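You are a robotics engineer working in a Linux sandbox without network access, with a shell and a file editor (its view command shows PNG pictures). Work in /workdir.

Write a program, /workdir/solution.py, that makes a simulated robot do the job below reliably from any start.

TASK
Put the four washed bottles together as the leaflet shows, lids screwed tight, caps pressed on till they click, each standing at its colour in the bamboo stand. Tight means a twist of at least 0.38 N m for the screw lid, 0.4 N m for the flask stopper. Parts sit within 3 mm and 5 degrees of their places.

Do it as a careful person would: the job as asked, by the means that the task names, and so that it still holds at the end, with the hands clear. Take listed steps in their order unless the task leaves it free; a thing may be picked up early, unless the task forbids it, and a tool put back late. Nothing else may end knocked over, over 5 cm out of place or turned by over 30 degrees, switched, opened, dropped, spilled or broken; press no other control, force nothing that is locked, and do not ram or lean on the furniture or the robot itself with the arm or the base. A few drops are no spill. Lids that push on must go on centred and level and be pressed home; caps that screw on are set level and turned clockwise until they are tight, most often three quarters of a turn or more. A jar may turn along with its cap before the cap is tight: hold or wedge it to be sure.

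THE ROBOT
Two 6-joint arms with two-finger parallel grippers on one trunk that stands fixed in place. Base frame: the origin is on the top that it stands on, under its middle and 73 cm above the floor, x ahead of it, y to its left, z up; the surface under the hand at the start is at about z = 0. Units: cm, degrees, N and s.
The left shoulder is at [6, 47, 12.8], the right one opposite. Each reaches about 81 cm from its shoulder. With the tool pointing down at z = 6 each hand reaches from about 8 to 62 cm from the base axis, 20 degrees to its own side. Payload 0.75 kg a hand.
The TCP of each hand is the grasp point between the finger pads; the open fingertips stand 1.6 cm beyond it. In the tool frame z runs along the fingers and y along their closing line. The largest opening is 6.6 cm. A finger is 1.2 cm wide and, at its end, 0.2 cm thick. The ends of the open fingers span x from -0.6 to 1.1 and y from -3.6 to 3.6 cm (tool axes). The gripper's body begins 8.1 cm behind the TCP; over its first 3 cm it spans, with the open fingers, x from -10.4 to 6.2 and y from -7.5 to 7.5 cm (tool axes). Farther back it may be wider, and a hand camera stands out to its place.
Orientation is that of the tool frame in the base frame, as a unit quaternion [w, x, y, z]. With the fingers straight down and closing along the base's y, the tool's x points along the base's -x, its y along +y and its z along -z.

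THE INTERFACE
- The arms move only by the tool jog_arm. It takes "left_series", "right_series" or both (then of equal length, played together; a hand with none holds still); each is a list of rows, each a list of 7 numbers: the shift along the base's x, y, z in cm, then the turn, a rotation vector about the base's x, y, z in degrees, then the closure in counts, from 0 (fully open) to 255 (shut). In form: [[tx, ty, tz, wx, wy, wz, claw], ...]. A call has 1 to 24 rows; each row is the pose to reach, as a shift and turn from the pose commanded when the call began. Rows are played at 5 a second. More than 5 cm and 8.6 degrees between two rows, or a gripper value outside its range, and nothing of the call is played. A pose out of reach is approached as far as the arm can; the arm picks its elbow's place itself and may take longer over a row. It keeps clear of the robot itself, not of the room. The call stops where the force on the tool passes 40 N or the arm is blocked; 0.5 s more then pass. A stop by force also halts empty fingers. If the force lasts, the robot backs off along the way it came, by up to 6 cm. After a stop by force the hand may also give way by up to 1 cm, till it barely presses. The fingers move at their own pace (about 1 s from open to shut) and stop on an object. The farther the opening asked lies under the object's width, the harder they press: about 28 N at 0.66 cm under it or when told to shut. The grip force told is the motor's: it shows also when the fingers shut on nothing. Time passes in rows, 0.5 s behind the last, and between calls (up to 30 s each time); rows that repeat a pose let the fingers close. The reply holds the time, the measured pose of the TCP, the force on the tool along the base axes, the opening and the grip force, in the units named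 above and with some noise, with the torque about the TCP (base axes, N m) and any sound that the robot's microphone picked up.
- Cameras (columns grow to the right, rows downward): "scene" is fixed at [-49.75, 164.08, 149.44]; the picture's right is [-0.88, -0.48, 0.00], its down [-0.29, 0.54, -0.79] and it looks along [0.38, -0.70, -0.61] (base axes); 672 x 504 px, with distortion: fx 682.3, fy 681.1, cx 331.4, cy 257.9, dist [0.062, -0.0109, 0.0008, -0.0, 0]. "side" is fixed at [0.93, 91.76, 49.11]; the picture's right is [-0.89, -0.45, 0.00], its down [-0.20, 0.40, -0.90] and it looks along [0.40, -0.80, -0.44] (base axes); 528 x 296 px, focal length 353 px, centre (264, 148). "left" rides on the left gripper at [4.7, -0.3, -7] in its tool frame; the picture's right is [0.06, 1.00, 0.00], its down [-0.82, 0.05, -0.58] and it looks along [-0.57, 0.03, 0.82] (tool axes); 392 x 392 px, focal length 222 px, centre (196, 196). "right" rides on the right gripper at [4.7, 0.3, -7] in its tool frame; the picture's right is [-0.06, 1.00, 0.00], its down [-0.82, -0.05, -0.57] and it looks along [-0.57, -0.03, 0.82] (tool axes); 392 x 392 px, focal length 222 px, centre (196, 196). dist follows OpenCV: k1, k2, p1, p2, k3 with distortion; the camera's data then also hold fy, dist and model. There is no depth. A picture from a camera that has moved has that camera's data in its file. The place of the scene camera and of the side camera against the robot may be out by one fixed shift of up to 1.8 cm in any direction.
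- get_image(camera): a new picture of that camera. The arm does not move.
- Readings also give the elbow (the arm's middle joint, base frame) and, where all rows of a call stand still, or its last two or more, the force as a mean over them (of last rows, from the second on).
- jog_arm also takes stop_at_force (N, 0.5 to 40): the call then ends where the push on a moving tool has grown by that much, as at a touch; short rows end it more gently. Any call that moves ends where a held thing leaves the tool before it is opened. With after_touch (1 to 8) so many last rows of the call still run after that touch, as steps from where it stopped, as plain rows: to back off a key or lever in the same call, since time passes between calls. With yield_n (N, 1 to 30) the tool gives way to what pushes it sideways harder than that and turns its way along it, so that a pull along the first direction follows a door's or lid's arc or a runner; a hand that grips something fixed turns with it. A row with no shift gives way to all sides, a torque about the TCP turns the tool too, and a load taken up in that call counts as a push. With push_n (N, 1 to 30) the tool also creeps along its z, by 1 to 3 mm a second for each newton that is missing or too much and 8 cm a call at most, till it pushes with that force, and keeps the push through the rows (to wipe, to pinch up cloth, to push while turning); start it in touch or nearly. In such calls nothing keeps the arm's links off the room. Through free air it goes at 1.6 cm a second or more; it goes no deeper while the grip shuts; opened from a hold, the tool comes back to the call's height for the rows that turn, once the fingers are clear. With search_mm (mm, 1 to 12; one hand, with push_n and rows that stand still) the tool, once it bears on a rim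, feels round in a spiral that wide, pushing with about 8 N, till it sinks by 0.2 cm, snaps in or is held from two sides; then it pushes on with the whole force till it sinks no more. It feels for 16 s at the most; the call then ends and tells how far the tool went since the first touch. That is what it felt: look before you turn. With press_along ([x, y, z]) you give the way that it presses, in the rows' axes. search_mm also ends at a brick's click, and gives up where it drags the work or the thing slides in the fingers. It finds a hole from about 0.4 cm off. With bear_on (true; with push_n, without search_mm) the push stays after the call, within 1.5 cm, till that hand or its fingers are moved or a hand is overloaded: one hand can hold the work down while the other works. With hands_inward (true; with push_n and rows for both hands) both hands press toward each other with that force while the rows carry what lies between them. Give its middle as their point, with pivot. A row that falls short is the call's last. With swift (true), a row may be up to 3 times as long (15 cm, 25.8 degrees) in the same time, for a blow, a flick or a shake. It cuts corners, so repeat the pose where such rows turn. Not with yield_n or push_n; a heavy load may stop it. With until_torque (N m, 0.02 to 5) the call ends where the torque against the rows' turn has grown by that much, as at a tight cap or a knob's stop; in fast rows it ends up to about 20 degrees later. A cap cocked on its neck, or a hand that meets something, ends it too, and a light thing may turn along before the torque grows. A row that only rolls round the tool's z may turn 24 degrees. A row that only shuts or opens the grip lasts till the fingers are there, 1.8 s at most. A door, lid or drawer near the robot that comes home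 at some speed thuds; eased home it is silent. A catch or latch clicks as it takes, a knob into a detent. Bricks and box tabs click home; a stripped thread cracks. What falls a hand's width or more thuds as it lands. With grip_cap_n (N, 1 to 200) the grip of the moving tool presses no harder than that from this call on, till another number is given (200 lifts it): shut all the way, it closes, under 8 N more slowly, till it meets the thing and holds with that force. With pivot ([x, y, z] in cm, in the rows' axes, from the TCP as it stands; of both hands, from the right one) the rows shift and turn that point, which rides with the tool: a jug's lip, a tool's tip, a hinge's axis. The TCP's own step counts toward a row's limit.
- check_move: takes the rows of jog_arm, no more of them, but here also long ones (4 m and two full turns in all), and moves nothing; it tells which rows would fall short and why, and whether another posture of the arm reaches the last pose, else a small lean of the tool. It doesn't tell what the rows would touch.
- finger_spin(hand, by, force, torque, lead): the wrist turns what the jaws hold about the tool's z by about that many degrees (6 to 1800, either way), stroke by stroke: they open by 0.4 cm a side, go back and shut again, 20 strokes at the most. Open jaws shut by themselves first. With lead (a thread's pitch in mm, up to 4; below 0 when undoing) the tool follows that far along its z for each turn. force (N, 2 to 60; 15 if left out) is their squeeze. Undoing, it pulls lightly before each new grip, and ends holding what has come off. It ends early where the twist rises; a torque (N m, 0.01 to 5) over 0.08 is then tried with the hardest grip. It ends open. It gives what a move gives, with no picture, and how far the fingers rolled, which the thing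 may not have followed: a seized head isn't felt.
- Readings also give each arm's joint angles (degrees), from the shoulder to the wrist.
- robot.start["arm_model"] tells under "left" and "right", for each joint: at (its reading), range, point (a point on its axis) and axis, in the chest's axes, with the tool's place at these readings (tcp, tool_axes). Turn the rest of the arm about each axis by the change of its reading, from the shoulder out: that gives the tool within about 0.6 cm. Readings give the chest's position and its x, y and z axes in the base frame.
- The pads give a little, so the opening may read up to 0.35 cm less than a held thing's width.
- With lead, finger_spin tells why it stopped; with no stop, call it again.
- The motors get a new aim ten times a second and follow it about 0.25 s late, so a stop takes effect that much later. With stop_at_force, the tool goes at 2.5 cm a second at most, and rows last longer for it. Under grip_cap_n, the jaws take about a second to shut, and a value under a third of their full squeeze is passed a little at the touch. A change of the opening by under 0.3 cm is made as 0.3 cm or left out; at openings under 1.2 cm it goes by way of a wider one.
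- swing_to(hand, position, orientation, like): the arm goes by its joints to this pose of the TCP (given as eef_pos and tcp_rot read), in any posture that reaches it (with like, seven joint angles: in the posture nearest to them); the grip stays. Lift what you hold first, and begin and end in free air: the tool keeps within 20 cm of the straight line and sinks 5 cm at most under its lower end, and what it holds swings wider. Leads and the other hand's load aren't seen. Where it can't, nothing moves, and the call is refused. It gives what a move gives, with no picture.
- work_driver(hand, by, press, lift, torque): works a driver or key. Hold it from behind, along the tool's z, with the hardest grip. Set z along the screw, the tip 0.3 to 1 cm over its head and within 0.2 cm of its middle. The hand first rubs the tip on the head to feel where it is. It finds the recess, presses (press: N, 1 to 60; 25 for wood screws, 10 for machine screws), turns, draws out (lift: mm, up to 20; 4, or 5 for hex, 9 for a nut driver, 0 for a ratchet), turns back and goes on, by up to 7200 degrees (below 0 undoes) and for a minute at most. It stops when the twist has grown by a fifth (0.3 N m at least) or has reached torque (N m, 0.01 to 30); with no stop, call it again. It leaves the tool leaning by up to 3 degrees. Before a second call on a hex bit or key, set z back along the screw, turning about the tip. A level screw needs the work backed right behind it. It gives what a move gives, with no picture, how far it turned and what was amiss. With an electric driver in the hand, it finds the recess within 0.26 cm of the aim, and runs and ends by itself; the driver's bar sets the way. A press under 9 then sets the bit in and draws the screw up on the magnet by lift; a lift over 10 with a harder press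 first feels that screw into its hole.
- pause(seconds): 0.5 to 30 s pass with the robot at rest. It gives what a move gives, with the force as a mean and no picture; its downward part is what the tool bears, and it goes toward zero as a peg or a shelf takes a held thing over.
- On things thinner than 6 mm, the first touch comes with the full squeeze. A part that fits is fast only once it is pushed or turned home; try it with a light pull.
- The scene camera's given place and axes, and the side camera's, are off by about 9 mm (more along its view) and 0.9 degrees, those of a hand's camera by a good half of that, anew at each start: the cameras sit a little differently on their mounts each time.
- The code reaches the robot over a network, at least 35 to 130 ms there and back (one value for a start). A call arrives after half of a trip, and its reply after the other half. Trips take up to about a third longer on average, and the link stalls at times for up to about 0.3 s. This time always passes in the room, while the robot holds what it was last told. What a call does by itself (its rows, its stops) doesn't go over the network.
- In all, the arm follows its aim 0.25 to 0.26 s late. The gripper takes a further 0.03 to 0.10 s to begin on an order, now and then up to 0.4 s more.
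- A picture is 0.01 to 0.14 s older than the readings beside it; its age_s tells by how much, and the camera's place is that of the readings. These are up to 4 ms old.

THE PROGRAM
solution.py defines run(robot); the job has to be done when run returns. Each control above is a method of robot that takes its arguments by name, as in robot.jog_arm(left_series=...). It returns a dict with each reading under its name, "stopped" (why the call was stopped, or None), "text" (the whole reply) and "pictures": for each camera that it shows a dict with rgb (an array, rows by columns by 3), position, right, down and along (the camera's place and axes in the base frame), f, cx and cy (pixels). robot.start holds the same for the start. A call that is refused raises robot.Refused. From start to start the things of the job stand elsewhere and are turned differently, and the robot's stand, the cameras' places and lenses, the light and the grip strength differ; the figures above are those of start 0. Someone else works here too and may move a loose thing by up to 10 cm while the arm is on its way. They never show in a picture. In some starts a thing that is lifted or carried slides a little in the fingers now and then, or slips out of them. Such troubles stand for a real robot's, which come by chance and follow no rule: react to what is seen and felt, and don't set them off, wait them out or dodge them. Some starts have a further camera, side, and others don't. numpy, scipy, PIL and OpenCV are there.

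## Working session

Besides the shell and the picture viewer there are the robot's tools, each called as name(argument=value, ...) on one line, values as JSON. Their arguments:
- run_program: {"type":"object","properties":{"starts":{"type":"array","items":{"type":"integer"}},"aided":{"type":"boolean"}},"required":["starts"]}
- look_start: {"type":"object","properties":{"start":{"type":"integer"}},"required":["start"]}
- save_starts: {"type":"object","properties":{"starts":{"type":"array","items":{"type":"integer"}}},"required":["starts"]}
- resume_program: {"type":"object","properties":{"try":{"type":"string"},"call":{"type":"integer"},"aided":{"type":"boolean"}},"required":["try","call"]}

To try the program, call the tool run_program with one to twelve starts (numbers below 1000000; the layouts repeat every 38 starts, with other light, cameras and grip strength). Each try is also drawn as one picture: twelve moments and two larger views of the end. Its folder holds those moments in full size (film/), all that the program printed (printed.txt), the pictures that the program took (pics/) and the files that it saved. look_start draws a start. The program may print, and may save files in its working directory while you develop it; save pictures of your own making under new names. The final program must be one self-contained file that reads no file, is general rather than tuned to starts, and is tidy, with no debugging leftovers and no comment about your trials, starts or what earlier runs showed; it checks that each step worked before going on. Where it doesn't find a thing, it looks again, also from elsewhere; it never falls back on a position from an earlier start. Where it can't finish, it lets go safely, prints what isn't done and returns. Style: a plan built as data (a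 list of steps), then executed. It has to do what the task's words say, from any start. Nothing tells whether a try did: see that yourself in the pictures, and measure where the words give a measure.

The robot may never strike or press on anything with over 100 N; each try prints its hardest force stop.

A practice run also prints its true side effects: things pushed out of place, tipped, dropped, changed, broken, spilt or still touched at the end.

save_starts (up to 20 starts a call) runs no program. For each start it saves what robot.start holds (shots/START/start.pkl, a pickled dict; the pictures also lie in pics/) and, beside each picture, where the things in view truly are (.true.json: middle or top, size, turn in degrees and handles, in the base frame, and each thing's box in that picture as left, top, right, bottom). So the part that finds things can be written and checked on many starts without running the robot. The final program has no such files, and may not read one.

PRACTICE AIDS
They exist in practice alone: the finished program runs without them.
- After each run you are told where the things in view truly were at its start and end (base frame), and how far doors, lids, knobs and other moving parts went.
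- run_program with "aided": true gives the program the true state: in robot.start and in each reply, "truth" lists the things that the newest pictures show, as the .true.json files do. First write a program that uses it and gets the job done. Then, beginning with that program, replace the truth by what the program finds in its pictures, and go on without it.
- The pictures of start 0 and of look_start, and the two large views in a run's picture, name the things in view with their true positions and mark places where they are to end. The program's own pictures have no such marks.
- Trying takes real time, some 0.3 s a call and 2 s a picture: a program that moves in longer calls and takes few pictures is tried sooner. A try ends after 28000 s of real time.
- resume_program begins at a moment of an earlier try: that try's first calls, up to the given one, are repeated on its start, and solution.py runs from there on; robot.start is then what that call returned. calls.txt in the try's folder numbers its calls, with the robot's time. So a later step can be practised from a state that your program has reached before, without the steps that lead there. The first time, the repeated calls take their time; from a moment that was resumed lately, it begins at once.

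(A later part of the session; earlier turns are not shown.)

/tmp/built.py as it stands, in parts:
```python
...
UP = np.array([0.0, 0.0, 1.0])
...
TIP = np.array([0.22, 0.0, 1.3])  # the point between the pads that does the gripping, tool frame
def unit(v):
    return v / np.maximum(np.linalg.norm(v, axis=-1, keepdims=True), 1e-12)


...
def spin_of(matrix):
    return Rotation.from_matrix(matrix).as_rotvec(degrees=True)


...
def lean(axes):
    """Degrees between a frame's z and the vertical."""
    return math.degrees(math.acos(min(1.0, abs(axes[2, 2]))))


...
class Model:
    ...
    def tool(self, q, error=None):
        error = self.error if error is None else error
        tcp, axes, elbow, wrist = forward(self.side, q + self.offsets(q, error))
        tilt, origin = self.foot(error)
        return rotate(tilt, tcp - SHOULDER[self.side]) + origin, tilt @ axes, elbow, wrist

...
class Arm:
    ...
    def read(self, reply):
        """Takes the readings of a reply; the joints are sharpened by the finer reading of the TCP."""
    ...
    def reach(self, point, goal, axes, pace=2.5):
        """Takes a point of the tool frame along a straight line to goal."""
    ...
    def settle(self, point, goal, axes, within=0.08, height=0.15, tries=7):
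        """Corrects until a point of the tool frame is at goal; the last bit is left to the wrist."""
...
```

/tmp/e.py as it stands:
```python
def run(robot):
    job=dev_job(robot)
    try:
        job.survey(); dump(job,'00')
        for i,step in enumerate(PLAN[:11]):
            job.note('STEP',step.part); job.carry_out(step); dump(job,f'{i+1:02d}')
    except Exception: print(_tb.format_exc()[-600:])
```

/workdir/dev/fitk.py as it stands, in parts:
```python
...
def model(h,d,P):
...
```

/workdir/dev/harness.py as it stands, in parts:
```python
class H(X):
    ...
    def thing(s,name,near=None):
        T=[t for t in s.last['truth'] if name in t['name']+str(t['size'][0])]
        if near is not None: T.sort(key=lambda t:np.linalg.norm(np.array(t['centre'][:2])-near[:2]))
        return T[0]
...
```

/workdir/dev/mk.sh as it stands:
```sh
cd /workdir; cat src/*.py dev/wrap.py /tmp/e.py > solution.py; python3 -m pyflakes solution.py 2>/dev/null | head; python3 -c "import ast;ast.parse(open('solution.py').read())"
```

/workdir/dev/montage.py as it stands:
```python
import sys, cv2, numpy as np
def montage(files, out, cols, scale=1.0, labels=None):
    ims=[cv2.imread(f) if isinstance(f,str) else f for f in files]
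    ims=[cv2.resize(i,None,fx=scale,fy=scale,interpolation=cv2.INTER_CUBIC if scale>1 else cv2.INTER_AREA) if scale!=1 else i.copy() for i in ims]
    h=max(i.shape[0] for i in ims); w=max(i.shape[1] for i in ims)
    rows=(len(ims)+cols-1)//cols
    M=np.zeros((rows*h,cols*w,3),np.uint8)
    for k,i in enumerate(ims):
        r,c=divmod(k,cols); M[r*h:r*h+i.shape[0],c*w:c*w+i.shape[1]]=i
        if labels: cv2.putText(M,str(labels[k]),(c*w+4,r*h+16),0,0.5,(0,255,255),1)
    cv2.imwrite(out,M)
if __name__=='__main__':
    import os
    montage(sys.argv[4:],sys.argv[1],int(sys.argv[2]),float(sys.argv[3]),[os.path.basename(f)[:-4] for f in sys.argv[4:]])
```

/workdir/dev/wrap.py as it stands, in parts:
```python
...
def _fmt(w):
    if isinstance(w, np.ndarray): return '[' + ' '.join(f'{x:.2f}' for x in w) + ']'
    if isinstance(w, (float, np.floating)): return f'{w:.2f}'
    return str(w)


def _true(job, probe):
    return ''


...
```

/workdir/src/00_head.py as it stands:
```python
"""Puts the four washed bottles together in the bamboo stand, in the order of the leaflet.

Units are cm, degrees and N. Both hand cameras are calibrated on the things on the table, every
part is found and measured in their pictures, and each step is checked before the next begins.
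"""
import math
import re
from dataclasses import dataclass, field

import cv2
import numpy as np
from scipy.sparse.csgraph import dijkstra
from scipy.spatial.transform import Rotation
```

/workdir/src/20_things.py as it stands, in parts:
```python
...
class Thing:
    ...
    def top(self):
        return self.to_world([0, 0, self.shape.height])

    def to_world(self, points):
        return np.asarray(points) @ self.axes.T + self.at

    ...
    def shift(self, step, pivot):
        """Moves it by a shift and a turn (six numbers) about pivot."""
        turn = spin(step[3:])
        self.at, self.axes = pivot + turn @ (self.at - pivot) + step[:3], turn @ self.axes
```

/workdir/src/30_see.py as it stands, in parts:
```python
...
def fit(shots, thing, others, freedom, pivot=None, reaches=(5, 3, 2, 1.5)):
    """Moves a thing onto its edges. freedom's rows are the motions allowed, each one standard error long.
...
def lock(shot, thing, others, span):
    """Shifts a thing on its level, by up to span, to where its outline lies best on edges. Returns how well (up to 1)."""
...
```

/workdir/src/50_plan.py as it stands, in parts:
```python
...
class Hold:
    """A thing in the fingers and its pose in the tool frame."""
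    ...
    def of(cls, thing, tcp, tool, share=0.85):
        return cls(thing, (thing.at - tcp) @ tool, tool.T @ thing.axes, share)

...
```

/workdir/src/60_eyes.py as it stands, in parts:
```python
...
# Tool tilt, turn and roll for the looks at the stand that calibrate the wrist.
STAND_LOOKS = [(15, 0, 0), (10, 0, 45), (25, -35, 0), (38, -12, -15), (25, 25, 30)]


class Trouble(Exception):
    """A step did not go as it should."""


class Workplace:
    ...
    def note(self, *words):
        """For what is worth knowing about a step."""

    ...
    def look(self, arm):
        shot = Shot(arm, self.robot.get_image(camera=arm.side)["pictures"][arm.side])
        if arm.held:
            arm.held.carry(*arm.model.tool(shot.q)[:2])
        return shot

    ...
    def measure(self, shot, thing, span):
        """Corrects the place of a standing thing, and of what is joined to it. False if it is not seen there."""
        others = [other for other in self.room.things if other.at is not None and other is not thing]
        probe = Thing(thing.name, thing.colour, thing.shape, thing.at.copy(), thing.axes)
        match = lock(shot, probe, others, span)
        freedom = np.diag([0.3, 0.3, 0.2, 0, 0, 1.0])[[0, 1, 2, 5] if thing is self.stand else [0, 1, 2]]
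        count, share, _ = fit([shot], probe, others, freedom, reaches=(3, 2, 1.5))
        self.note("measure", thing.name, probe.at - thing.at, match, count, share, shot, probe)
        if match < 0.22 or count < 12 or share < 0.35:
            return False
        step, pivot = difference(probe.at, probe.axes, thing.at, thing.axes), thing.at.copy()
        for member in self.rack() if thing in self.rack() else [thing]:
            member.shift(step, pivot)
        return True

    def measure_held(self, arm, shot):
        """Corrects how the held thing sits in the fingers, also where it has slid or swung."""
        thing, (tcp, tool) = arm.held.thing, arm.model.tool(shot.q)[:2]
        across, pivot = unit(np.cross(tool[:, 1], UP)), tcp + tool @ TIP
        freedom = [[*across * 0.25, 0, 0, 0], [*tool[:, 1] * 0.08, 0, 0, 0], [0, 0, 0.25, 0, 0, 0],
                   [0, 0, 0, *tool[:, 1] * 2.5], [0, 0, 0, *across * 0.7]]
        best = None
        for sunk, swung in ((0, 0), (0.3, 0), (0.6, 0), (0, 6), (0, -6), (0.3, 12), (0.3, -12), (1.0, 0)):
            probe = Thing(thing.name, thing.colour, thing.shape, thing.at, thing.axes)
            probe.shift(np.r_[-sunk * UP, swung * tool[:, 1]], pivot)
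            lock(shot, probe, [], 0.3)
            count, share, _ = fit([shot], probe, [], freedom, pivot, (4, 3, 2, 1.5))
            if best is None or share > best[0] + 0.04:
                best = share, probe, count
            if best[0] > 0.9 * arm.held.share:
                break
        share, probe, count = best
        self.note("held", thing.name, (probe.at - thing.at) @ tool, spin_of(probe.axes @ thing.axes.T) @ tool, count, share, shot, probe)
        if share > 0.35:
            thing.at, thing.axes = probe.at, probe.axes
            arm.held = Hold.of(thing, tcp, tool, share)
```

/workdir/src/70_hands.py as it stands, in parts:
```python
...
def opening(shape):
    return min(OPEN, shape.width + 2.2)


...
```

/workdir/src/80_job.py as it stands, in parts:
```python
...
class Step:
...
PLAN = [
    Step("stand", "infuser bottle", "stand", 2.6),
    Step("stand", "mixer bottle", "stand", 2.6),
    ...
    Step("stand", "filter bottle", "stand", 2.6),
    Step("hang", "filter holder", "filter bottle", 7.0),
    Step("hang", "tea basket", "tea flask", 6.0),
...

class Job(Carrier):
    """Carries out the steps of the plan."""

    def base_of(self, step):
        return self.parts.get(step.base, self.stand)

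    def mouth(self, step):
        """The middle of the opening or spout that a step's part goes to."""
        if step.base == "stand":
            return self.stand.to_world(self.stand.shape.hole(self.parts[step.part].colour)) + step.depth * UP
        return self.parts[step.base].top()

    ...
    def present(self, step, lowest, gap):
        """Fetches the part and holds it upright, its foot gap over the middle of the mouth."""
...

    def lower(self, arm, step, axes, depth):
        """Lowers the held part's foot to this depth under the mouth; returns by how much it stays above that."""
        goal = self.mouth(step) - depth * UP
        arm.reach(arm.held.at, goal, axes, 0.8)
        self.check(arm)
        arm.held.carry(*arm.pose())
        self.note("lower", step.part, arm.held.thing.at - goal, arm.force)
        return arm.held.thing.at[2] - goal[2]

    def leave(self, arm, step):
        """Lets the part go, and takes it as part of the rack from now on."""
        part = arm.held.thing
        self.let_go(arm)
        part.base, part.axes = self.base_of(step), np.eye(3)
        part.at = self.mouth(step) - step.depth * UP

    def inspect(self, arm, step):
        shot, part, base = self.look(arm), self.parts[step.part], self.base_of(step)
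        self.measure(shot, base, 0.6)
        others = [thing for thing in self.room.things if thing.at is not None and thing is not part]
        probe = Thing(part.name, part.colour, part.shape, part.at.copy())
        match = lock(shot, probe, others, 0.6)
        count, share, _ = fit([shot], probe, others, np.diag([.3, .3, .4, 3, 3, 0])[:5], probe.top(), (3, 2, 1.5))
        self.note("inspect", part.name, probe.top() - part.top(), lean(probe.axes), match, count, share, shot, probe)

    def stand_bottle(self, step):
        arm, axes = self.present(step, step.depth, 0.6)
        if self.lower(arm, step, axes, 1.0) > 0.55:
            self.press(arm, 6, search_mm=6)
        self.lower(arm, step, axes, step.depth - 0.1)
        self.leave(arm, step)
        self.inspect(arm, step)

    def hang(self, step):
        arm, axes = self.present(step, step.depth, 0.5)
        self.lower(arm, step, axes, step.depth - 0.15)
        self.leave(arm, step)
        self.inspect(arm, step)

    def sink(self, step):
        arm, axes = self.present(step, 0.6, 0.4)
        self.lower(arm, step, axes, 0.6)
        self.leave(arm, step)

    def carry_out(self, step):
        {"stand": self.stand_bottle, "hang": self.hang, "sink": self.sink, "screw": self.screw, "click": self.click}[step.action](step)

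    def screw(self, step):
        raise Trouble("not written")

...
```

```bash
cd /workdir; python3 - <<'E'
p='dev/wrap.py'; s=open(p).read()
s=s.replace('''def _true(job, probe):
    return ''
''','''def _match(job, probe):
    c = probe.to_world([0, 0, probe.shape.height / 2])
    L = [t for t in job.robot.truth or [] if 'centre' in t and abs(t['size'][2] - probe.shape.height) < .25 and (probe.name == 'stand' or abs(t['size'][0] - 2 * probe.shape.radius) < .25) and np.linalg.norm(t['centre'] - c) < 4]
    return (min(L, key=lambda t: np.linalg.norm(t['centre'] - c)) if L else None), c


def _true(job, probe):
    t, c = _match(job, probe)
    return f"| true {_fmt(t['centre'] - c)} tilt {t['tilt']} yaw {t['yaw']}" if t else ''
''')
open(p,'w').write(s)

p='src/60_eyes.py'; s=open(p).read()
old=s[s.index("    def measure_held"):]
new='''    def measure_held(self, arm, shot):
        """Corrects how the held thing sits in the fingers, also where it has slid or swung."""
        thing, (tcp, tool) = arm.held.thing, arm.model.tool(shot.q)[:2]
        across, pivot = unit(np.cross(tool[:, 1], UP)), tcp + tool @ TIP
        freedom = np.array([[*across * 0.25, 0, 0, 0], [*tool[:, 1] * 0.08, 0, 0, 0], [0, 0, 0.25, 0, 0, 0],
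                            [0, 0, 0, *tool[:, 1] * 2.5], [0, 0, 0, *across * 0.7]])
        best = replace(thing)
        share = fit([shot], best, [], freedom * 0.3, pivot, (2, 1.5))[1]
        needed = share + 0.07
        for sunk, swung in SLIDES if share < 0.88 * arm.held.share else ():
            probe = replace(thing)
            probe.shift(np.r_[-sunk * UP, swung * tool[:, 1]], pivot)
            lock(shot, probe, [], 0.3)
            found = fit([shot], probe, [], freedom, pivot, (4, 3, 2, 1.5))[1]
            if found > needed:
                best, share, needed = probe, found, found + 0.01
        self.note("held", thing.name, (best.at - thing.at) @ tool, spin_of(best.axes @ thing.axes.T) @ tool, share, shot, best)
        if share > 0.35:
            thing.at, thing.axes = best.at, best.axes
            arm.held = Hold.of(thing, tcp, tool, share)
'''
s=s.replace(old,new).replace('''STAND_LOOKS = [(15''','''STAND_LOOKS = [(15''').replace('''

class Trouble''','''# How far a thing may have sunk (cm) and swung (degrees) in the fingers.
SLIDES = [(0, 0), (0.3, 0), (0.6, 0), (1.0, 0), (0, 6), (0, -6), (0.3, 12), (0.3, -12)]


class Trouble''')
s=s.replace("probe = Thing(thing.name, thing.colour, thing.shape, thing.at.copy(), thing.axes)","probe = replace(thing)")
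open(p,'w').write(s)
p='src/00_head.py'; s=open(p).read()
s=s.replace("dataclass, field","dataclass, field, replace"); open(p,'w').write(s)

p='src/80_job.py'; s=open(p).read()
old=s[s.index("    def inspect"):s.index("    def sink")]
new='''    def inspect(self, arm, step):
        """Checks in a picture that a part has got to its place."""
        shot, part, base = self.look(arm), self.parts[step.part], self.base_of(step)
        self.measure(shot, base, 0.6)
        others = [thing for thing in self.room.things if thing.at is not None and thing is not part]
        probe = replace(part)
        match = lock(shot, probe, others, 0.6)
        count, share, _ = fit([shot], probe, others, np.diag([.3, .3, .4, 3, 3, 0])[:5], probe.top(), (3, 2, 1.5))
        self.note("inspect", part.name, probe.top() - part.top(), lean(probe.axes), match, count, share, shot, probe)
        if match < 0.2 or share < 0.35:
            raise Trouble(f"the {part.name} is not seen at its place")

    def feel_in(self, arm, step, axes):
        """Feels with the held part's foot for the opening, most of all in the direction that it can swing in."""
        across = unit(np.cross(axes[:, 1], UP))
        for k, (ahead, aside) in enumerate(FEELS):
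            offset = ahead * across + aside * axes[:, 1]
            if k:
                arm.reach(arm.held.at, self.mouth(step) + offset + 0.5 * UP, axes, 1.0)
                arm.settle(arm.held.at, self.mouth(step) + offset + 0.5 * UP, axes, 0.1, 0.3, 3)
            if self.lower(arm, step, axes, 1.0, offset) < 0.55:
                return offset
        raise Trouble(f"the {step.part} does not go in")

    def insert(self, step):
        arm, axes = self.present(step, step.depth, 0.55)
        offset = self.feel_in(arm, step, axes) if step.depth > 1.3 else np.zeros(3)
        if self.lower(arm, step, axes, step.depth - 0.1, offset) > 0.6:
            raise Trouble(f"the {step.part} does not go down to its seat")
        self.leave(arm, step)
        self.inspect(arm, step)

'''
s=s.replace(old,new)
s=s.replace('''    def lower(self, arm, step, axes, depth):''','''    def lower(self, arm, step, axes, depth, offset=0.0):''').replace("goal = self.mouth(step) - depth * UP\n","goal = self.mouth(step) - depth * UP + offset\n")
s=s.replace('"stand": self.stand_bottle, "hang": self.hang,','"insert": self.insert,').replace('Step("stand",','Step("insert",').replace('Step("hang",','Step("insert",')
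s=s.replace('''

class Job(''','''# Offsets (in the direction of its swing, and across that) at which a part is tried on its opening.
FEELS = [(0, 0), (0.35, 0), (-0.35, 0), (0, 0.3), (0, -0.3), (0.7, 0), (-0.7, 0), (1.05, 0), (-1.05, 0)]


class Job(''')
open(p,'w').write(s)
E
sh dev/mk.sh
```

```text
(no output)
```

run_program(starts=[2,7,11,20], aided=true)

```text
start 2: the program ran to its end; ended at 306 s after 225 calls; force stops 0; side effects: none; picture: runs/020_start2/film.png
truly, at the start (base frame, cm): bamboo bottle stand middle [37.2, 3.9, 1.7], turned -94.0 degrees; infuser bottle middle [67.8, 33.7, 8.0], turned -96.0 degrees; fruit basket middle [59.9, -28.4, 4.9], turned 108.0 degrees; pip sieve middle [25.5, 11.2, 1.3], turned 95.0 degrees; mixer bottle middle [42.1, -36.3, 7.5], turned -22.0 degrees; wire mixing ball middle [20.8, 18.7, 1.8], turned 79.0 degrees; strainer middle [29.5, -34.8, 1.3], turned 176.0 degrees; tea flask middle [20.1, 38.6, 8.3], turned -157.0 degrees; tea basket middle [47.2, 29.3, 3.6], turned -90.0 degrees; filter bottle middle [40.5, -24.2, 8.5], turned -94.0 degrees; filter holder middle [57.4, 33.9, 4.1], turned 173.0 degrees; carbon filter middle [48.2, -16.1, 2.6], turned 34.0 degrees; screw lid middle [31.5, -22.2, 2.3], turned 77.0 degrees; spout cap middle [27.8, 22.3, 1.0], turned -107.0 degrees; screw lid middle [32.8, 33.2, 2.2], turned -87.0 degrees; spout cap middle [20.6, 2.1, 1.0], turned 46.0 degrees
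truly, at the end (base frame, cm): bamboo bottle stand middle [37.2, 3.9, 1.7], turned -94.0 degrees; infuser bottle middle [38.6, 17.3, 8.8], turned -97.0 degrees; fruit basket middle [66.2, -26.0, 2.1], turned 109.0 degrees; pip sieve middle [25.5, 11.2, 1.3], turned 95.0 degrees; mixer bottle middle [37.9, 8.5, 8.3], turned 22.0 degrees; wire mixing ball middle [38.3, 8.1, 3.0], turned 39.0 degrees; strainer middle [29.5, -34.8, 1.3], turned 176.0 degrees; tea flask middle [37.1, -0.5, 9.1], turned 177.0 degrees; tea basket middle [37.1, -0.5, 14.9], turned -123.0 degrees; filter bottle middle [36.4, -9.6, 9.3], turned -76.0 degrees; filter holder middle [36.5, -9.6, 14.9], turned 127.0 degrees; carbon filter middle [48.2, -16.1, 2.6], turned 34.0 degrees; screw lid middle [31.5, -22.2, 2.3], turned 77.0 degrees; spout cap middle [27.8, 22.3, 1.0], turned -107.0 degrees; screw lid middle [32.8, 33.2, 2.2], turned -87.0 degrees; spout cap middle [20.6, 2.1, 1.0], turned 46.0 degrees
 self.present(step, step.depth, 0.55)
                ~~~~~~~~~~~~^^^^^^^^^^^^^^^^^^^^^^^^
  File "solution.py", line 1678, in present
    arm, axes = self.fetch(part, self.mouth(step) - lowest * UP, lowest + high, self.stack(step))
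                ~~~~~~~~~~^^^^^^^^^^^^^^^^^^^^^^^^^^^^^^^^^^^^^^^^^^^^^^^^^^^^^^^^^^^^^^^^^^^^^^^
  File "solution.py", line 1594, in fetch
    if self.take(arm, part, taking):
       ~~~~~~~~~^^^^^^^^^^^^^^^^^^^
  File "solution.py", line 1550, in take
    raise Trouble(f"the fingers missed the {part.name}")
<run_path>.Trouble: the fingers missed the fruit basket

start 7: the program ran to its end; ended at 273 s after 222 calls; force stops 0; side effects: none; picture: runs/020_start7/film.png
truly, at the start (base frame, cm): bamboo bottle stand middle [37.3, -16.5, 1.7], turned -96.0 degrees; infuser bottle middle [49.0, 18.2, 8.0], turned 151.0 degrees; fruit basket middle [24.3, -53.6, 4.9], turned -67.0 degrees; pip sieve middle [23.0, 7.3, 1.3], turned -91.0 degrees; mixer bottle middle [44.2, -48.9, 7.5], turned -31.0 degrees; wire mixing ball middle [24.5, -9.1, 1.8], turned -33.0 degrees; strainer middle [13.9, -29.4, 1.3], turned 177.0 degrees; tea flask middle [58.2, 15.4, 8.3], turned 21.0 degrees; tea basket middle [12.9, 23.2, 3.6], turned 56.0 degrees; filter bottle middle [53.9, -44.5, 8.5], turned -97.0 degrees; filter holder middle [66.4, 19.8, 4.1], turned 109.0 degrees; carbon filter middle [40.6, -62.1, 2.6], turned -96.0 degrees; screw lid middle [34.4, -46.0, 2.3], turned -109.0 degrees; spout cap middle [35.2, 12.3, 1.0], turned -116.0 degrees; screw lid middle [32.6, 20.2, 2.2], turned -21.0 degrees; spout cap middle [24.4, -29.2, 1.0], turned 8.0 degrees
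truly, at the end (base frame, cm): bamboo bottle stand middle [37.3, -16.5, 1.7], turned -96.0 degrees; infuser bottle middle [39.1, -3.1, 8.8], turned 128.0 degrees; fruit basket middle [24.3, -53.6, 4.9], turned -67.0 degrees; pip sieve middle [23.0, 7.3, 1.3], turned -91.0 degrees; mixer bottle middle [38.2, -12.1, 8.3], turned 19.0 degrees; wire mixing ball middle [24.5, -9.1, 1.8], turned -33.0 degrees; strainer middle [13.9, -29.4, 1.3], turned 177.0 degrees; tea flask middle [37.1, -21.1, 9.1], turned -55.0 degrees; tea basket middle [12.9, 23.2, 3.6], turned 56.0 degrees; filter bottle middle [36.2, -30.0, 9.3], turned -71.0 degrees; filter holder middle [66.4, 19.8, 4.1], turned 109.0 degrees; carbon filter middle [40.6, -62.1, 2.6], turned -96.0 degrees; screw lid middle [34.4, -46.0, 2.3], turned -109.0 degrees; spout cap middle [35.2, 12.3, 1.0], turned -116.0 degrees; screw lid middle [32.6, 20.2, 2.2], turned -21.0 degrees; spout cap middle [24.4, -29.2, 1.0], turned 8.0 degrees
~~~~~~~~~~~~~~~~~~~~~~~~~~~~~~~~~~~~~~~~~~~~~~~~^^^^^^
  File "solution.py", line 1736, in insert
    arm, axes = self.present(step, step.depth, 0.55)
                ~~~~~~~~~~~~^^^^^^^^^^^^^^^^^^^^^^^^
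  File "solution.py", line 1678, in present
    arm, axes = self.fetch(part, self.mouth(step) - lowest * UP, lowest + high, self.stack(step))
                ~~~~~~~~~~^^^^^^^^^^^^^^^^^^^^^^^^^^^^^^^^^^^^^^^^^^^^^^^^^^^^^^^^^^^^^^^^^^^^^^^
  File "solution.py", line 1598, in fetch
    raise Trouble(f"the {part.name} could not be taken")
<run_path>.Trouble: the filter holder could not be taken

start 11: the program ran to its end; ended at 428 s after 348 calls; force stops 0; side effects: none; picture: runs/020_start11/film.png
truly, at the start (base frame, cm): bamboo bottle stand middle [43.3, 11.1, 1.7], turned 80.0 degrees; infuser bottle middle [44.9, 37.9, 8.0], turned -15.0 degrees; fruit basket middle [41.9, -13.4, 4.9], turned 97.0 degrees; pip sieve middle [26.4, 7.9, 1.3], turned 58.0 degrees; mixer bottle middle [52.0, -27.7, 7.5], turned 108.0 degrees; wire mixing ball middle [29.9, 18.3, 1.8], turned 174.0 degrees; strainer middle [43.3, -30.5, 1.3], turned -35.0 degrees; tea flask middle [66.8, 50.0, 8.3], turned -132.0 degrees; tea basket middle [31.1, 39.2, 3.6], turned 142.0 degrees; filter bottle middle [56.1, -18.6, 8.5], turned 37.0 degrees; filter holder middle [55.3, 51.6, 4.1], turned -45.0 degrees; carbon filter middle [28.5, -27.4, 2.6], turned -174.0 degrees; screw lid middle [32.4, -15.8, 2.3], turned 13.0 degrees; spout cap middle [31.1, 27.4, 1.0], turned -131.0 degrees; screw lid middle [20.9, 44.4, 2.2], turned -55.0 degrees; spout cap middle [20.0, 10.3, 1.0], turned 71.0 degrees
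truly, at the end (base frame, cm): bamboo bottle stand middle [43.3, 11.1, 1.7], turned 80.0 degrees; infuser bottle middle [40.7, -2.2, 8.8], turned -57.0 degrees; fruit basket middle [40.7, -2.2, 13.2], turned 107.0 degrees; pip sieve middle [40.6, -2.2, 18.4], turned 41.0 degrees; mixer bottle middle [42.1, 6.7, 8.3], turned 140.0 degrees; wire mixing ball middle [42.6, 7.1, 3.0], turned 170.0 degrees; strainer middle [42.1, 6.7, 15.7], turned -47.0 degrees; tea flask middle [43.8, 15.6, 9.1], turned -175.0 degrees; tea basket middle [43.8, 15.7, 14.9], turned 119.0 degrees; filter bottle middle [45.3, 24.5, 9.3], turned 171.0 degrees; filter holder middle [45.3, 24.6, 14.9], turned -81.0 degrees; carbon filter middle [45.2, 24.6, 18.0], turned -107.0 degrees; screw lid middle [32.4, -15.8, 2.3], turned 13.0 degrees; spout cap middle [31.1, 27.4, 1.0], turned -131.0 degrees; screw lid middle [20.9, 44.4, 2.2], turned -55.0 degrees; spout cap middle [20.0, 10.3, 1.0], turned 71.0 degrees

start 20: the program ran to its end; ended at 127 s after 90 calls; force stops 0; side effects: wb blue is still touched; picture: runs/020_start20/film.png
truly, at the start (base frame, cm): bamboo bottle stand middle [43.6, 6.8, 1.7], turned -90.0 degrees; infuser bottle middle [44.3, 34.8, 8.0], turned -47.0 degrees; fruit basket middle [27.5, -31.2, 4.9], turned 18.0 degrees; pip sieve middle [38.4, -18.2, 1.3], turned -158.0 degrees; mixer bottle middle [55.6, -35.3, 7.5], turned 124.0 degrees; wire mixing ball middle [28.5, 9.2, 1.8], turned 88.0 degrees; strainer middle [35.2, -26.8, 1.3], turned -6.0 degrees; tea flask middle [62.5, 34.7, 8.3], turned -117.0 degrees; tea basket middle [33.4, 24.7, 3.6], turned 29.0 degrees; filter bottle middle [58.4, -25.8, 8.5], turned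 147.0 degrees; filter holder middle [39.7, 46.3, 4.1], turned 167.0 degrees; carbon filter middle [32.6, -11.1, 2.6], turned 3.0 degrees; screw lid middle [23.5, -20.6, 2.3], turned -92.0 degrees; spout cap middle [15.9, 7.3, 1.0], turned -16.0 degrees; screw lid middle [21.7, 36.7, 2.2], turned 117.0 degrees; spout cap middle [19.3, -2.6, 1.0], turned 177.0 degrees
truly, at the end (base frame, cm): bamboo bottle stand middle [43.6, 6.8, 1.7], turned -90.0 degrees; infuser bottle middle [43.8, 20.3, 8.8], turned -65.0 degrees; fruit basket middle [27.5, -31.2, 4.9], turned 18.0 degrees; pip sieve middle [38.4, -18.2, 1.3], turned -158.0 degrees; mixer bottle middle [43.9, 11.5, 13.0], turned 168.0 degrees; wire mixing ball middle [28.5, 9.2, 1.8], turned 88.0 degrees; strainer middle [35.2, -26.8, 1.3], turned -6.0 degrees; tea flask middle [62.5, 34.7, 8.3], turned -117.0 degrees; tea basket middle [33.4, 24.7, 3.6], turned 29.0 degrees; filter bottle middle [58.4, -25.8, 8.5], turned 147.0 degrees; filter holder middle [39.7, 46.3, 4.1], turned 167.0 degrees; carbon filter middle [32.6, -11.1, 2.6], turned 3.0 degrees; screw lid middle [23.5, -20.6, 2.3], turned -92.0 degrees; spout cap middle [15.9, 7.3, 1.0], turned -16.0 degrees; screw lid middle [21.7, 36.7, 2.2], turned 117.0 degrees; spout cap middle [19.3, -2.6, 1.0], turned 177.0 degrees
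       ~~~~~~~~~~~~~^^^^^^
  File "solution.py", line 1749, in carry_out
    {"insert": self.insert, "sink": self.sink, "screw": self.screw, "click": self.click}[step.action](step)
    ~~~~~~~~~~~~~~~~~~~~~~~~~~~~~~~~~~~~~~~~~~~~~~~~~~~~~~~~~~~~~~~~~~~~~~~~~~~~~~~~~~~~~~~~~~~~~~~~~^^^^^^
  File "solution.py", line 1736, in insert
    arm, axes = self.present(step, step.depth, 0.55)
                ~~~~~~~~~~~~^^^^^^^^^^^^^^^^^^^^^^^^
  File "solution.py", line 1683, in present
    raise Trouble(f"the {base.name} is not seen at its place")
<run_path>.Trouble: the stand is not seen at its place
```

```bash
cd /workdir; sed -i 's/_tb.format_exc()\[-600:\]/_tb.format_exc()[-90:]/' /tmp/e.py; tail -12 runs/020_start2/notes.txt | cut -c1-150; echo; grep -A30 "STEP filter holder" runs/020_start7/notes.txt | cut -c1-150 | head -14; echo; tail -6 runs/020_start20/notes.txt | cut -c1-150; echo; grep -hE "held|inspect" runs/020_start11/notes.txt | cut -c12-150 | head -40
```

```text
 207  282.7 held wire ball [-0.02 -0.01 0.02] [0.00 0.01 -0.00] 0.79 | true [-0.23 0.55 0.91] tilt 1 yaw 91.0
 207  282.7 measure mixer bottle [0.16 -0.05 -0.00] 0.56 84.93 0.79 | true [0.19 0.15 0.00] tilt 0 yaw 22.0
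 210  284.8 held wire ball [-0.00 -0.00 0.00] [0.00 0.00 -0.00] 0.77 | true [-0.20 0.65 0.91] tilt 0 yaw 91.0
 210  284.8 measure mixer bottle [-0.02 -0.03 0.01] 0.56 79.22 0.74 | true [0.21 0.19 -0.01] tilt 0 yaw 22.0
 215  289.7 lower wire ball [-0.01 -0.03 -0.05] [-0.10 0.60 0.60]
   ! 216 None heard: thud
== state 07 call 217 cpu 21
 217  292.6 STEP fruit basket
 217  292.6 plan fruit basket 5.20 right 16.00 [16.00 9.00 0.00]
 220  300.4 measure fruit basket [-0.01 0.05 -0.03] 0.61 115.40 0.80 | true [0.06 -0.02 0.08] tilt 0 yaw 108.0
 224  303.9 measure fruit basket [-0.01 0.01 -0.01] 0.64 149.80 0.80 | true [0.07 -0.03 0.09] tilt 0 yaw 108.0
 225  305.8 gripped fruit basket 0.00 4.18 [-0.01 0.11 -0.12]

 193  245.0 STEP filter holder
 193  245.0 plan filter holder 3.50 left 8.00 [19.00 -1.00 0.00]
 196  250.1 measure filter holder [-0.11 0.28 -0.20] 0.34 42.71 0.31 
 198  251.7 search filter holder [31.41 37.85 0.00] 0.46
 198  251.7 search yellow lid None 0.00
 198  251.7 plan filter holder 3.50 left 8.00 [19.00 -1.00 0.00]
 200  253.7 measure filter holder [-0.52 0.27 -0.03] 0.34 34.26 0.24 
 202  255.3 search filter holder [31.51 37.84 0.00] 0.49
 202  255.3 search yellow lid None 0.00
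 202  255.3 plan filter holder 3.50 left 8.00 [19.00 -1.00 0.00]
 204  257.2 measure filter holder [-0.83 0.16 0.08] 0.34 34.88 0.26 
 206  258.9 search filter holder [31.50 37.78 0.00] 0.50
 206  258.9 search yellow lid None 0.00
 206  258.9 plan filter holder 3.50 left 8.00 [19.00 -1.00 0.00]

  78  110.6 measure mixer bottle [0.24 0.06 0.09] 0.38 70.92 0.46 | true [-0.58 0.17 -0.09] tilt 0 yaw 124.0
  84  115.9 measure mixer bottle [-0.02 0.01 0.08] 0.34 109.20 0.56 | true [-0.56 0.16 -0.18] tilt 0 yaw 124.0
  85  117.9 gripped mixer bottle 4.90 5.00 [-0.01 -0.16 -0.04]
  87  119.3 held mixer bottle [0.07 0.16 -0.26] [-0.48 0.66 0.52] 0.63 | true [-0.45 0.09 -0.17] tilt 0 yaw 124.0
  90  126.9 held mixer bottle [0.04 0.04 -0.05] [-0.09 0.20 0.10] 0.66 | true [-0.29 0.02 -0.18] tilt 1 yaw 168.0
  90  126.9 measure stand [-0.00 0.12 0.06] 0.00 2.00 1.00 | true [-0.36 -0.10 -0.06] tilt 0 yaw -90.0

 held infuser bottle [0.02 0.02 -0.10] [0.01 0.56 -0.01] 0.54 | true [0.16 -0.67 -0.21] tilt 1 yaw -15.0
 held infuser bottle [-0.01 0.01 -0.02] [-0.03 -0.05 0.02] 0.52 | true [-0.22 -0.47 -0.29] tilt 1 yaw -56.0
 held infuser bottle [0.01 0.00 -0.01] [-0.01 0.02 0.01] 0.51 | true [-0.22 -0.54 -0.25] tilt 1 yaw -57.0
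 inspect infuser bottle [0.09 -0.05 0.05] 0.15 0.41 63.98 0.50 | true [-0.31 -0.57 -0.10] tilt 0 yaw -57.0
 held mixer bottle [-0.17 -0.20 0.11] [0.62 -0.71 -0.52] 0.59 | true [-0.64 -0.61 -0.07] tilt 0 yaw 108.0
 held mixer bottle [-0.01 -0.00 -0.00] [0.03 -0.07 -0.03] 0.55 | true [-0.29 -0.78 -0.08] tilt 2 yaw 140.0
 held mixer bottle [-0.02 -0.01 0.01] [0.04 -0.14 -0.03] 0.55 | true [-0.27 -0.68 -0.06] tilt 1 yaw 141.0
 inspect mixer bottle [-0.12 0.00 -0.01] 0.42 0.45 90.68 0.71 | true [-0.02 -0.59 -0.02] tilt 0 yaw 140.0
 held tea flask [0.20 0.03 -0.06] [-0.03 1.01 0.02] 0.67 | true [0.12 -0.89 0.05] tilt 1 yaw -132.0
 held tea flask [-0.00 -0.00 -0.01] [0.00 0.00 -0.00] 0.56 | true [-0.11 -0.53 -0.07] tilt 1 yaw -175.0
 held tea flask [-0.01 0.01 -0.01] [-0.05 -0.06 0.03] 0.60 | true [-0.12 -0.51 -0.06] tilt 1 yaw -175.0
 inspect tea flask [0.16 -0.12 -0.10] 0.54 0.52 74.19 0.64 | true [-0.18 -0.56 0.07] tilt 0 yaw -175.0
 held filter bottle [0.02 -0.02 -0.01] [0.05 0.02 -0.02] 0.58 | true [-0.39 -0.70 -0.07] tilt 1 yaw 37.0
 held filter bottle [0.04 -0.02 -0.03] [0.04 0.11 -0.02] 0.69 | true [-0.08 -0.25 -0.11] tilt 0 yaw 120.0
 held filter bottle [-0.08 -0.01 0.01] [0.03 -0.29 -0.00] 0.64 | true [-0.16 -0.30 -0.16] tilt 0 yaw 120.0
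 held filter bottle [0.02 -0.02 0.01] [0.08 0.08 -0.01] 0.58 | true [0.05 -0.63 0.03] tilt 0 yaw 171.0
 held filter bottle [-0.01 0.01 -0.00] [-0.06 -0.05 0.01] 0.52 | true [0.02 -0.61 -0.02] tilt 0 yaw 171.0
 inspect filter bottle [0.10 0.06 -0.07] 0.33 0.44 73.50 0.59 | true [-0.06 -0.67 0.03] tilt 0 yaw 171.0
 held filter holder [0.05 -0.00 0.00] [0.05 0.36 -0.01] 0.69 | true [0.29 -0.78 0.07] tilt 0 yaw -45.0
 held filter holder [0.09 0.01 -0.04] [-0.10 0.51 0.02] 0.73 | true [0.01 -0.68 -0.04] tilt 1 yaw -80.0
 held filter holder [0.02 0.01 -0.00] [-0.08 0.12 0.01] 0.74 | true [-0.01 -0.60 0.02] tilt 1 yaw -80.0
 inspect filter holder [-0.05 0.09 0.06] 0.84 0.70 84.28 0.89 | true [0.06 -0.68 -0.07] tilt 0 yaw -81.0
 held tea basket [0.00 0.03 0.03] [-0.24 1.19 0.02] 0.74 | true [0.23 -0.48 -0.03] tilt 0 yaw 142.0
 held tea basket [-0.05 -0.00 0.01] [0.01 -0.49 -0.00] 0.72 | true [-0.13 -0.62 -0.07] tilt 1 yaw 119.0
 held tea basket [-0.02 -0.00 0.00] [0.01 -0.15 -0.00] 0.69 | true [-0.09 -0.58 -0.06] tilt 1 yaw 119.0
 inspect tea basket [-0.09 0.14 0.21] 0.83 0.54 86.72 0.76 | true [-0.03 -0.65 -0.14] tilt 0 yaw 119.0
 held wire ball [0.01 0.01 -0.05] [0.02 -0.06 -0.01] 0.73 | true [-0.26 -0.15 -0.16] tilt 0 yaw 175.0
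 held wire ball [-0.01 -0.04 -0.10] [0.02 -6.07 -0.01] 0.80 | true [-0.22 -0.40 -0.11] tilt 1 yaw 177.0
 held wire ball [0.01 0.01 -0.02] [0.01 -0.01 -0.00] 0.93 | true [-0.29 -0.41 -0.12] tilt 6 yaw 178.0
 held fruit basket [-0.17 -0.19 -0.09] [0.98 -0.21 -0.60] 0.81 | true [-0.35 -0.61 -0.01] tilt 1 yaw 97.0
 held fruit basket [-0.00 0.01 -0.00] [-0.02 -0.06 0.02] 0.78 | true [-0.23 -0.49 -0.09] tilt 1 yaw 107.0
 held fruit basket [0.05 0.02 -0.03] [-0.12 0.28 0.07] 0.79 | true [-0.20 -0.62 -0.04] tilt 0 yaw 106.0
 inspect fruit basket [0.02 0.00 -0.00] 0.27 0.67 93.49 0.92 | true [-0.12 -0.54 -0.03] tilt 0 yaw 106.0
 held carbon filter [0.02 0.00 -0.03] [-0.02 -0.05 0.00] 0.63 | true [-0.45 -0.37 -0.02] tilt 1 yaw -173.0
 held carbon filter [0.02 0.00 -0.02] [-0.00 0.20 0.00] 0.65 | true [-0.18 -0.37 0.02] tilt 0 yaw -146.0
 held carbon filter [-0.12 0.01 0.02] [-0.01 -0.08 0.00] 0.78 | true [-0.18 -0.29 -0.06] tilt 0 yaw -150.0
 held carbon filter [0.02 0.01 -0.02] [-0.01 0.26 0.00] 0.70 | true [-0.05 -0.64 0.02] tilt 1 yaw -109.0
 held carbon filter [-0.02 -0.01 0.02] [0.00 -0.06 -0.00] 0.69 | true [-0.09 -0.54 0.02] tilt 1 yaw -110.0
 inspect carbon filter [0.05 -0.01 -0.13] 0.42 0.62 55.21 0.81 | true [-0.08 -0.61 0.04] tilt 0 yaw -107.0
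 held strainer [0.04 -0.00 -0.05] [-0.02 0.27 0.02] 0.85 | true [-0.40 -0.53 -0.05] tilt 0 yaw -34.0
```

```bash
cd /workdir; tail -5 runs/020_start2/log.txt | cut -c1-250; ls runs/020_start2/film; python3 dev/montage.py /tmp/m.jpg 3 0.8 runs/020_start2/dbg/0220_measure.jpg runs/020_start2/dbg/0224_measure.jpg runs/020_start20/dbg/0090_measure.jpg
```

```text
219 t300.4 jog_arm right rows 15 {} p [59.14, -28.79, 15.49] F [-7.7, -2.4, -1.2] T [-0.03, 0.19, -0.02] w 6.58 None 
221 t301.9 jog_arm right rows 3 {} p [59.67, -28.37, 11.79] F [0.6, 0.0, 1.9] T [-0.05, 0.21, 0.03] w 6.58 None 
222 t303.0 jog_arm right rows 2 {} p [59.72, -28.43, 10.69] F [2.8, 0.6, 2.2] T [-0.05, 0.19, -0.01] w 6.58 None 
223 t303.9 jog_arm right rows 1 {} p [59.88, -28.44, 10.66] F [6.6, 2.1, 1.2] T [-0.07, 0.17, -0.01] w 6.58 None 
225 t305.8 jog_arm right rows 1 {} p [59.86, -28.51, 10.55] F [3.4, 0.3, -0.2] T [0.03, 0.03, 0.0] w 0.0 None 
00_0s.png
01_21s.png
02_39s.png
03_63s.png
04_88s.png
05_109s.png
06_130s.png
07_155s.png
08_182s.png
09_228s.png
10_273s.png
11_306s.png
```

View /tmp/m.jpg

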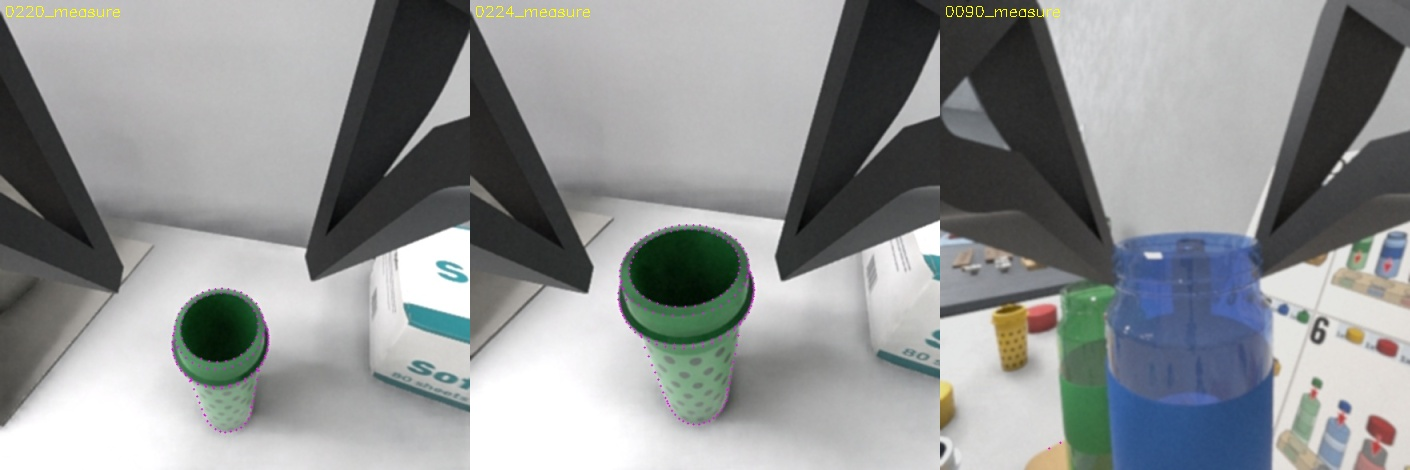

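```bash
cd /workdir; cp /tmp/e.py /tmp/e_main.py; cat > /tmp/e.py <<'E'
def run(robot):
    for w in (5.2,4.6,4.3,4.0,3.6,0):
        r=robot.jog_arm(right_series=[[0,0,0,0,0,0,int(255*(1-w/6.6))]])
        p=robot.get_image(camera='right')
        print(w,r['right_gripper_width'],r['right_finger_force'],r['right_eef_pos'],[(t['centre'],t['tilt']) for t in p['truth'] if t['name']=='fruit basket'])
E
sh dev/mk.sh
```

```text
(no output)
```

resume_program(try="020_start2", call=224, aided=true)

```text
start 2: the program ran to its end; ended at 311 s after 12 calls; force stops 0; side effects: none; picture: runs/021_start2/film.png
truly, at the start (base frame, cm): bamboo bottle stand middle [37.2, 3.9, 1.7], turned -94.0 degrees; infuser bottle middle [67.8, 33.7, 8.0], turned -96.0 degrees; fruit basket middle [59.9, -28.4, 4.9], turned 108.0 degrees; pip sieve middle [25.5, 11.2, 1.3], turned 95.0 degrees; mixer bottle middle [42.1, -36.3, 7.5], turned -22.0 degrees; wire mixing ball middle [20.8, 18.7, 1.8], turned 79.0 degrees; strainer middle [29.5, -34.8, 1.3], turned 176.0 degrees; tea flask middle [20.1, 38.6, 8.3], turned -157.0 degrees; tea basket middle [47.2, 29.3, 3.6], turned -90.0 degrees; filter bottle middle [40.5, -24.2, 8.5], turned -94.0 degrees; filter holder middle [57.4, 33.9, 4.1], turned 173.0 degrees; carbon filter middle [48.2, -16.1, 2.6], turned 34.0 degrees; screw lid middle [31.5, -22.2, 2.3], turned 77.0 degrees; spout cap middle [27.8, 22.3, 1.0], turned -107.0 degrees; screw lid middle [32.8, 33.2, 2.2], turned -87.0 degrees; spout cap middle [20.6, 2.1, 1.0], turned 46.0 degrees
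truly, at the end (base frame, cm): bamboo bottle stand middle [37.2, 3.9, 1.7], turned -94.0 degrees; infuser bottle middle [38.6, 17.3, 8.8], turned -97.0 degrees; fruit basket middle [65.0, -26.3, 2.1], turned 110.0 degrees; pip sieve middle [25.5, 11.2, 1.3], turned 95.0 degrees; mixer bottle middle [37.9, 8.5, 8.3], turned 22.0 degrees; wire mixing ball middle [38.3, 8.1, 3.0], turned 39.0 degrees; strainer middle [29.5, -34.8, 1.3], turned 176.0 degrees; tea flask middle [37.1, -0.5, 9.1], turned 177.0 degrees; tea basket middle [37.1, -0.5, 14.9], turned -123.0 degrees; filter bottle middle [36.4, -9.6, 9.3], turned -76.0 degrees; filter holder middle [36.5, -9.6, 14.9], turned 127.0 degrees; carbon filter middle [48.2, -16.1, 2.6], turned 34.0 degrees; screw lid middle [31.5, -22.2, 2.3], turned 77.0 degrees; spout cap middle [27.8, 22.3, 1.0], turned -107.0 degrees; screw lid middle [32.8, 33.2, 2.2], turned -87.0 degrees; spout cap middle [20.6, 2.1, 1.0], turned 46.0 degrees
5.2 5.17 0.1 [59.85, -28.49, 10.48] [([59.9, -28.4, 4.9], 0)]
4.6 4.58 0.2 [59.86, -28.51, 10.49] [([60.0, -28.4, 4.9], 1)]
4.3 4.17 0.2 [59.82, -28.47, 10.51] [([65.0, -26.3, 2.1], 86)]
4.0 4.17 0.0 [59.83, -28.47, 10.55] [([65.0, -26.3, 2.1], 86)]
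3.6 3.58 0.1 [59.84, -28.5, 10.57] [([65.0, -26.3, 2.1], 86)]
0 0.0 22.9 [59.85, -28.53, 10.57] [([65.0, -26.3, 2.1], 86)]
```

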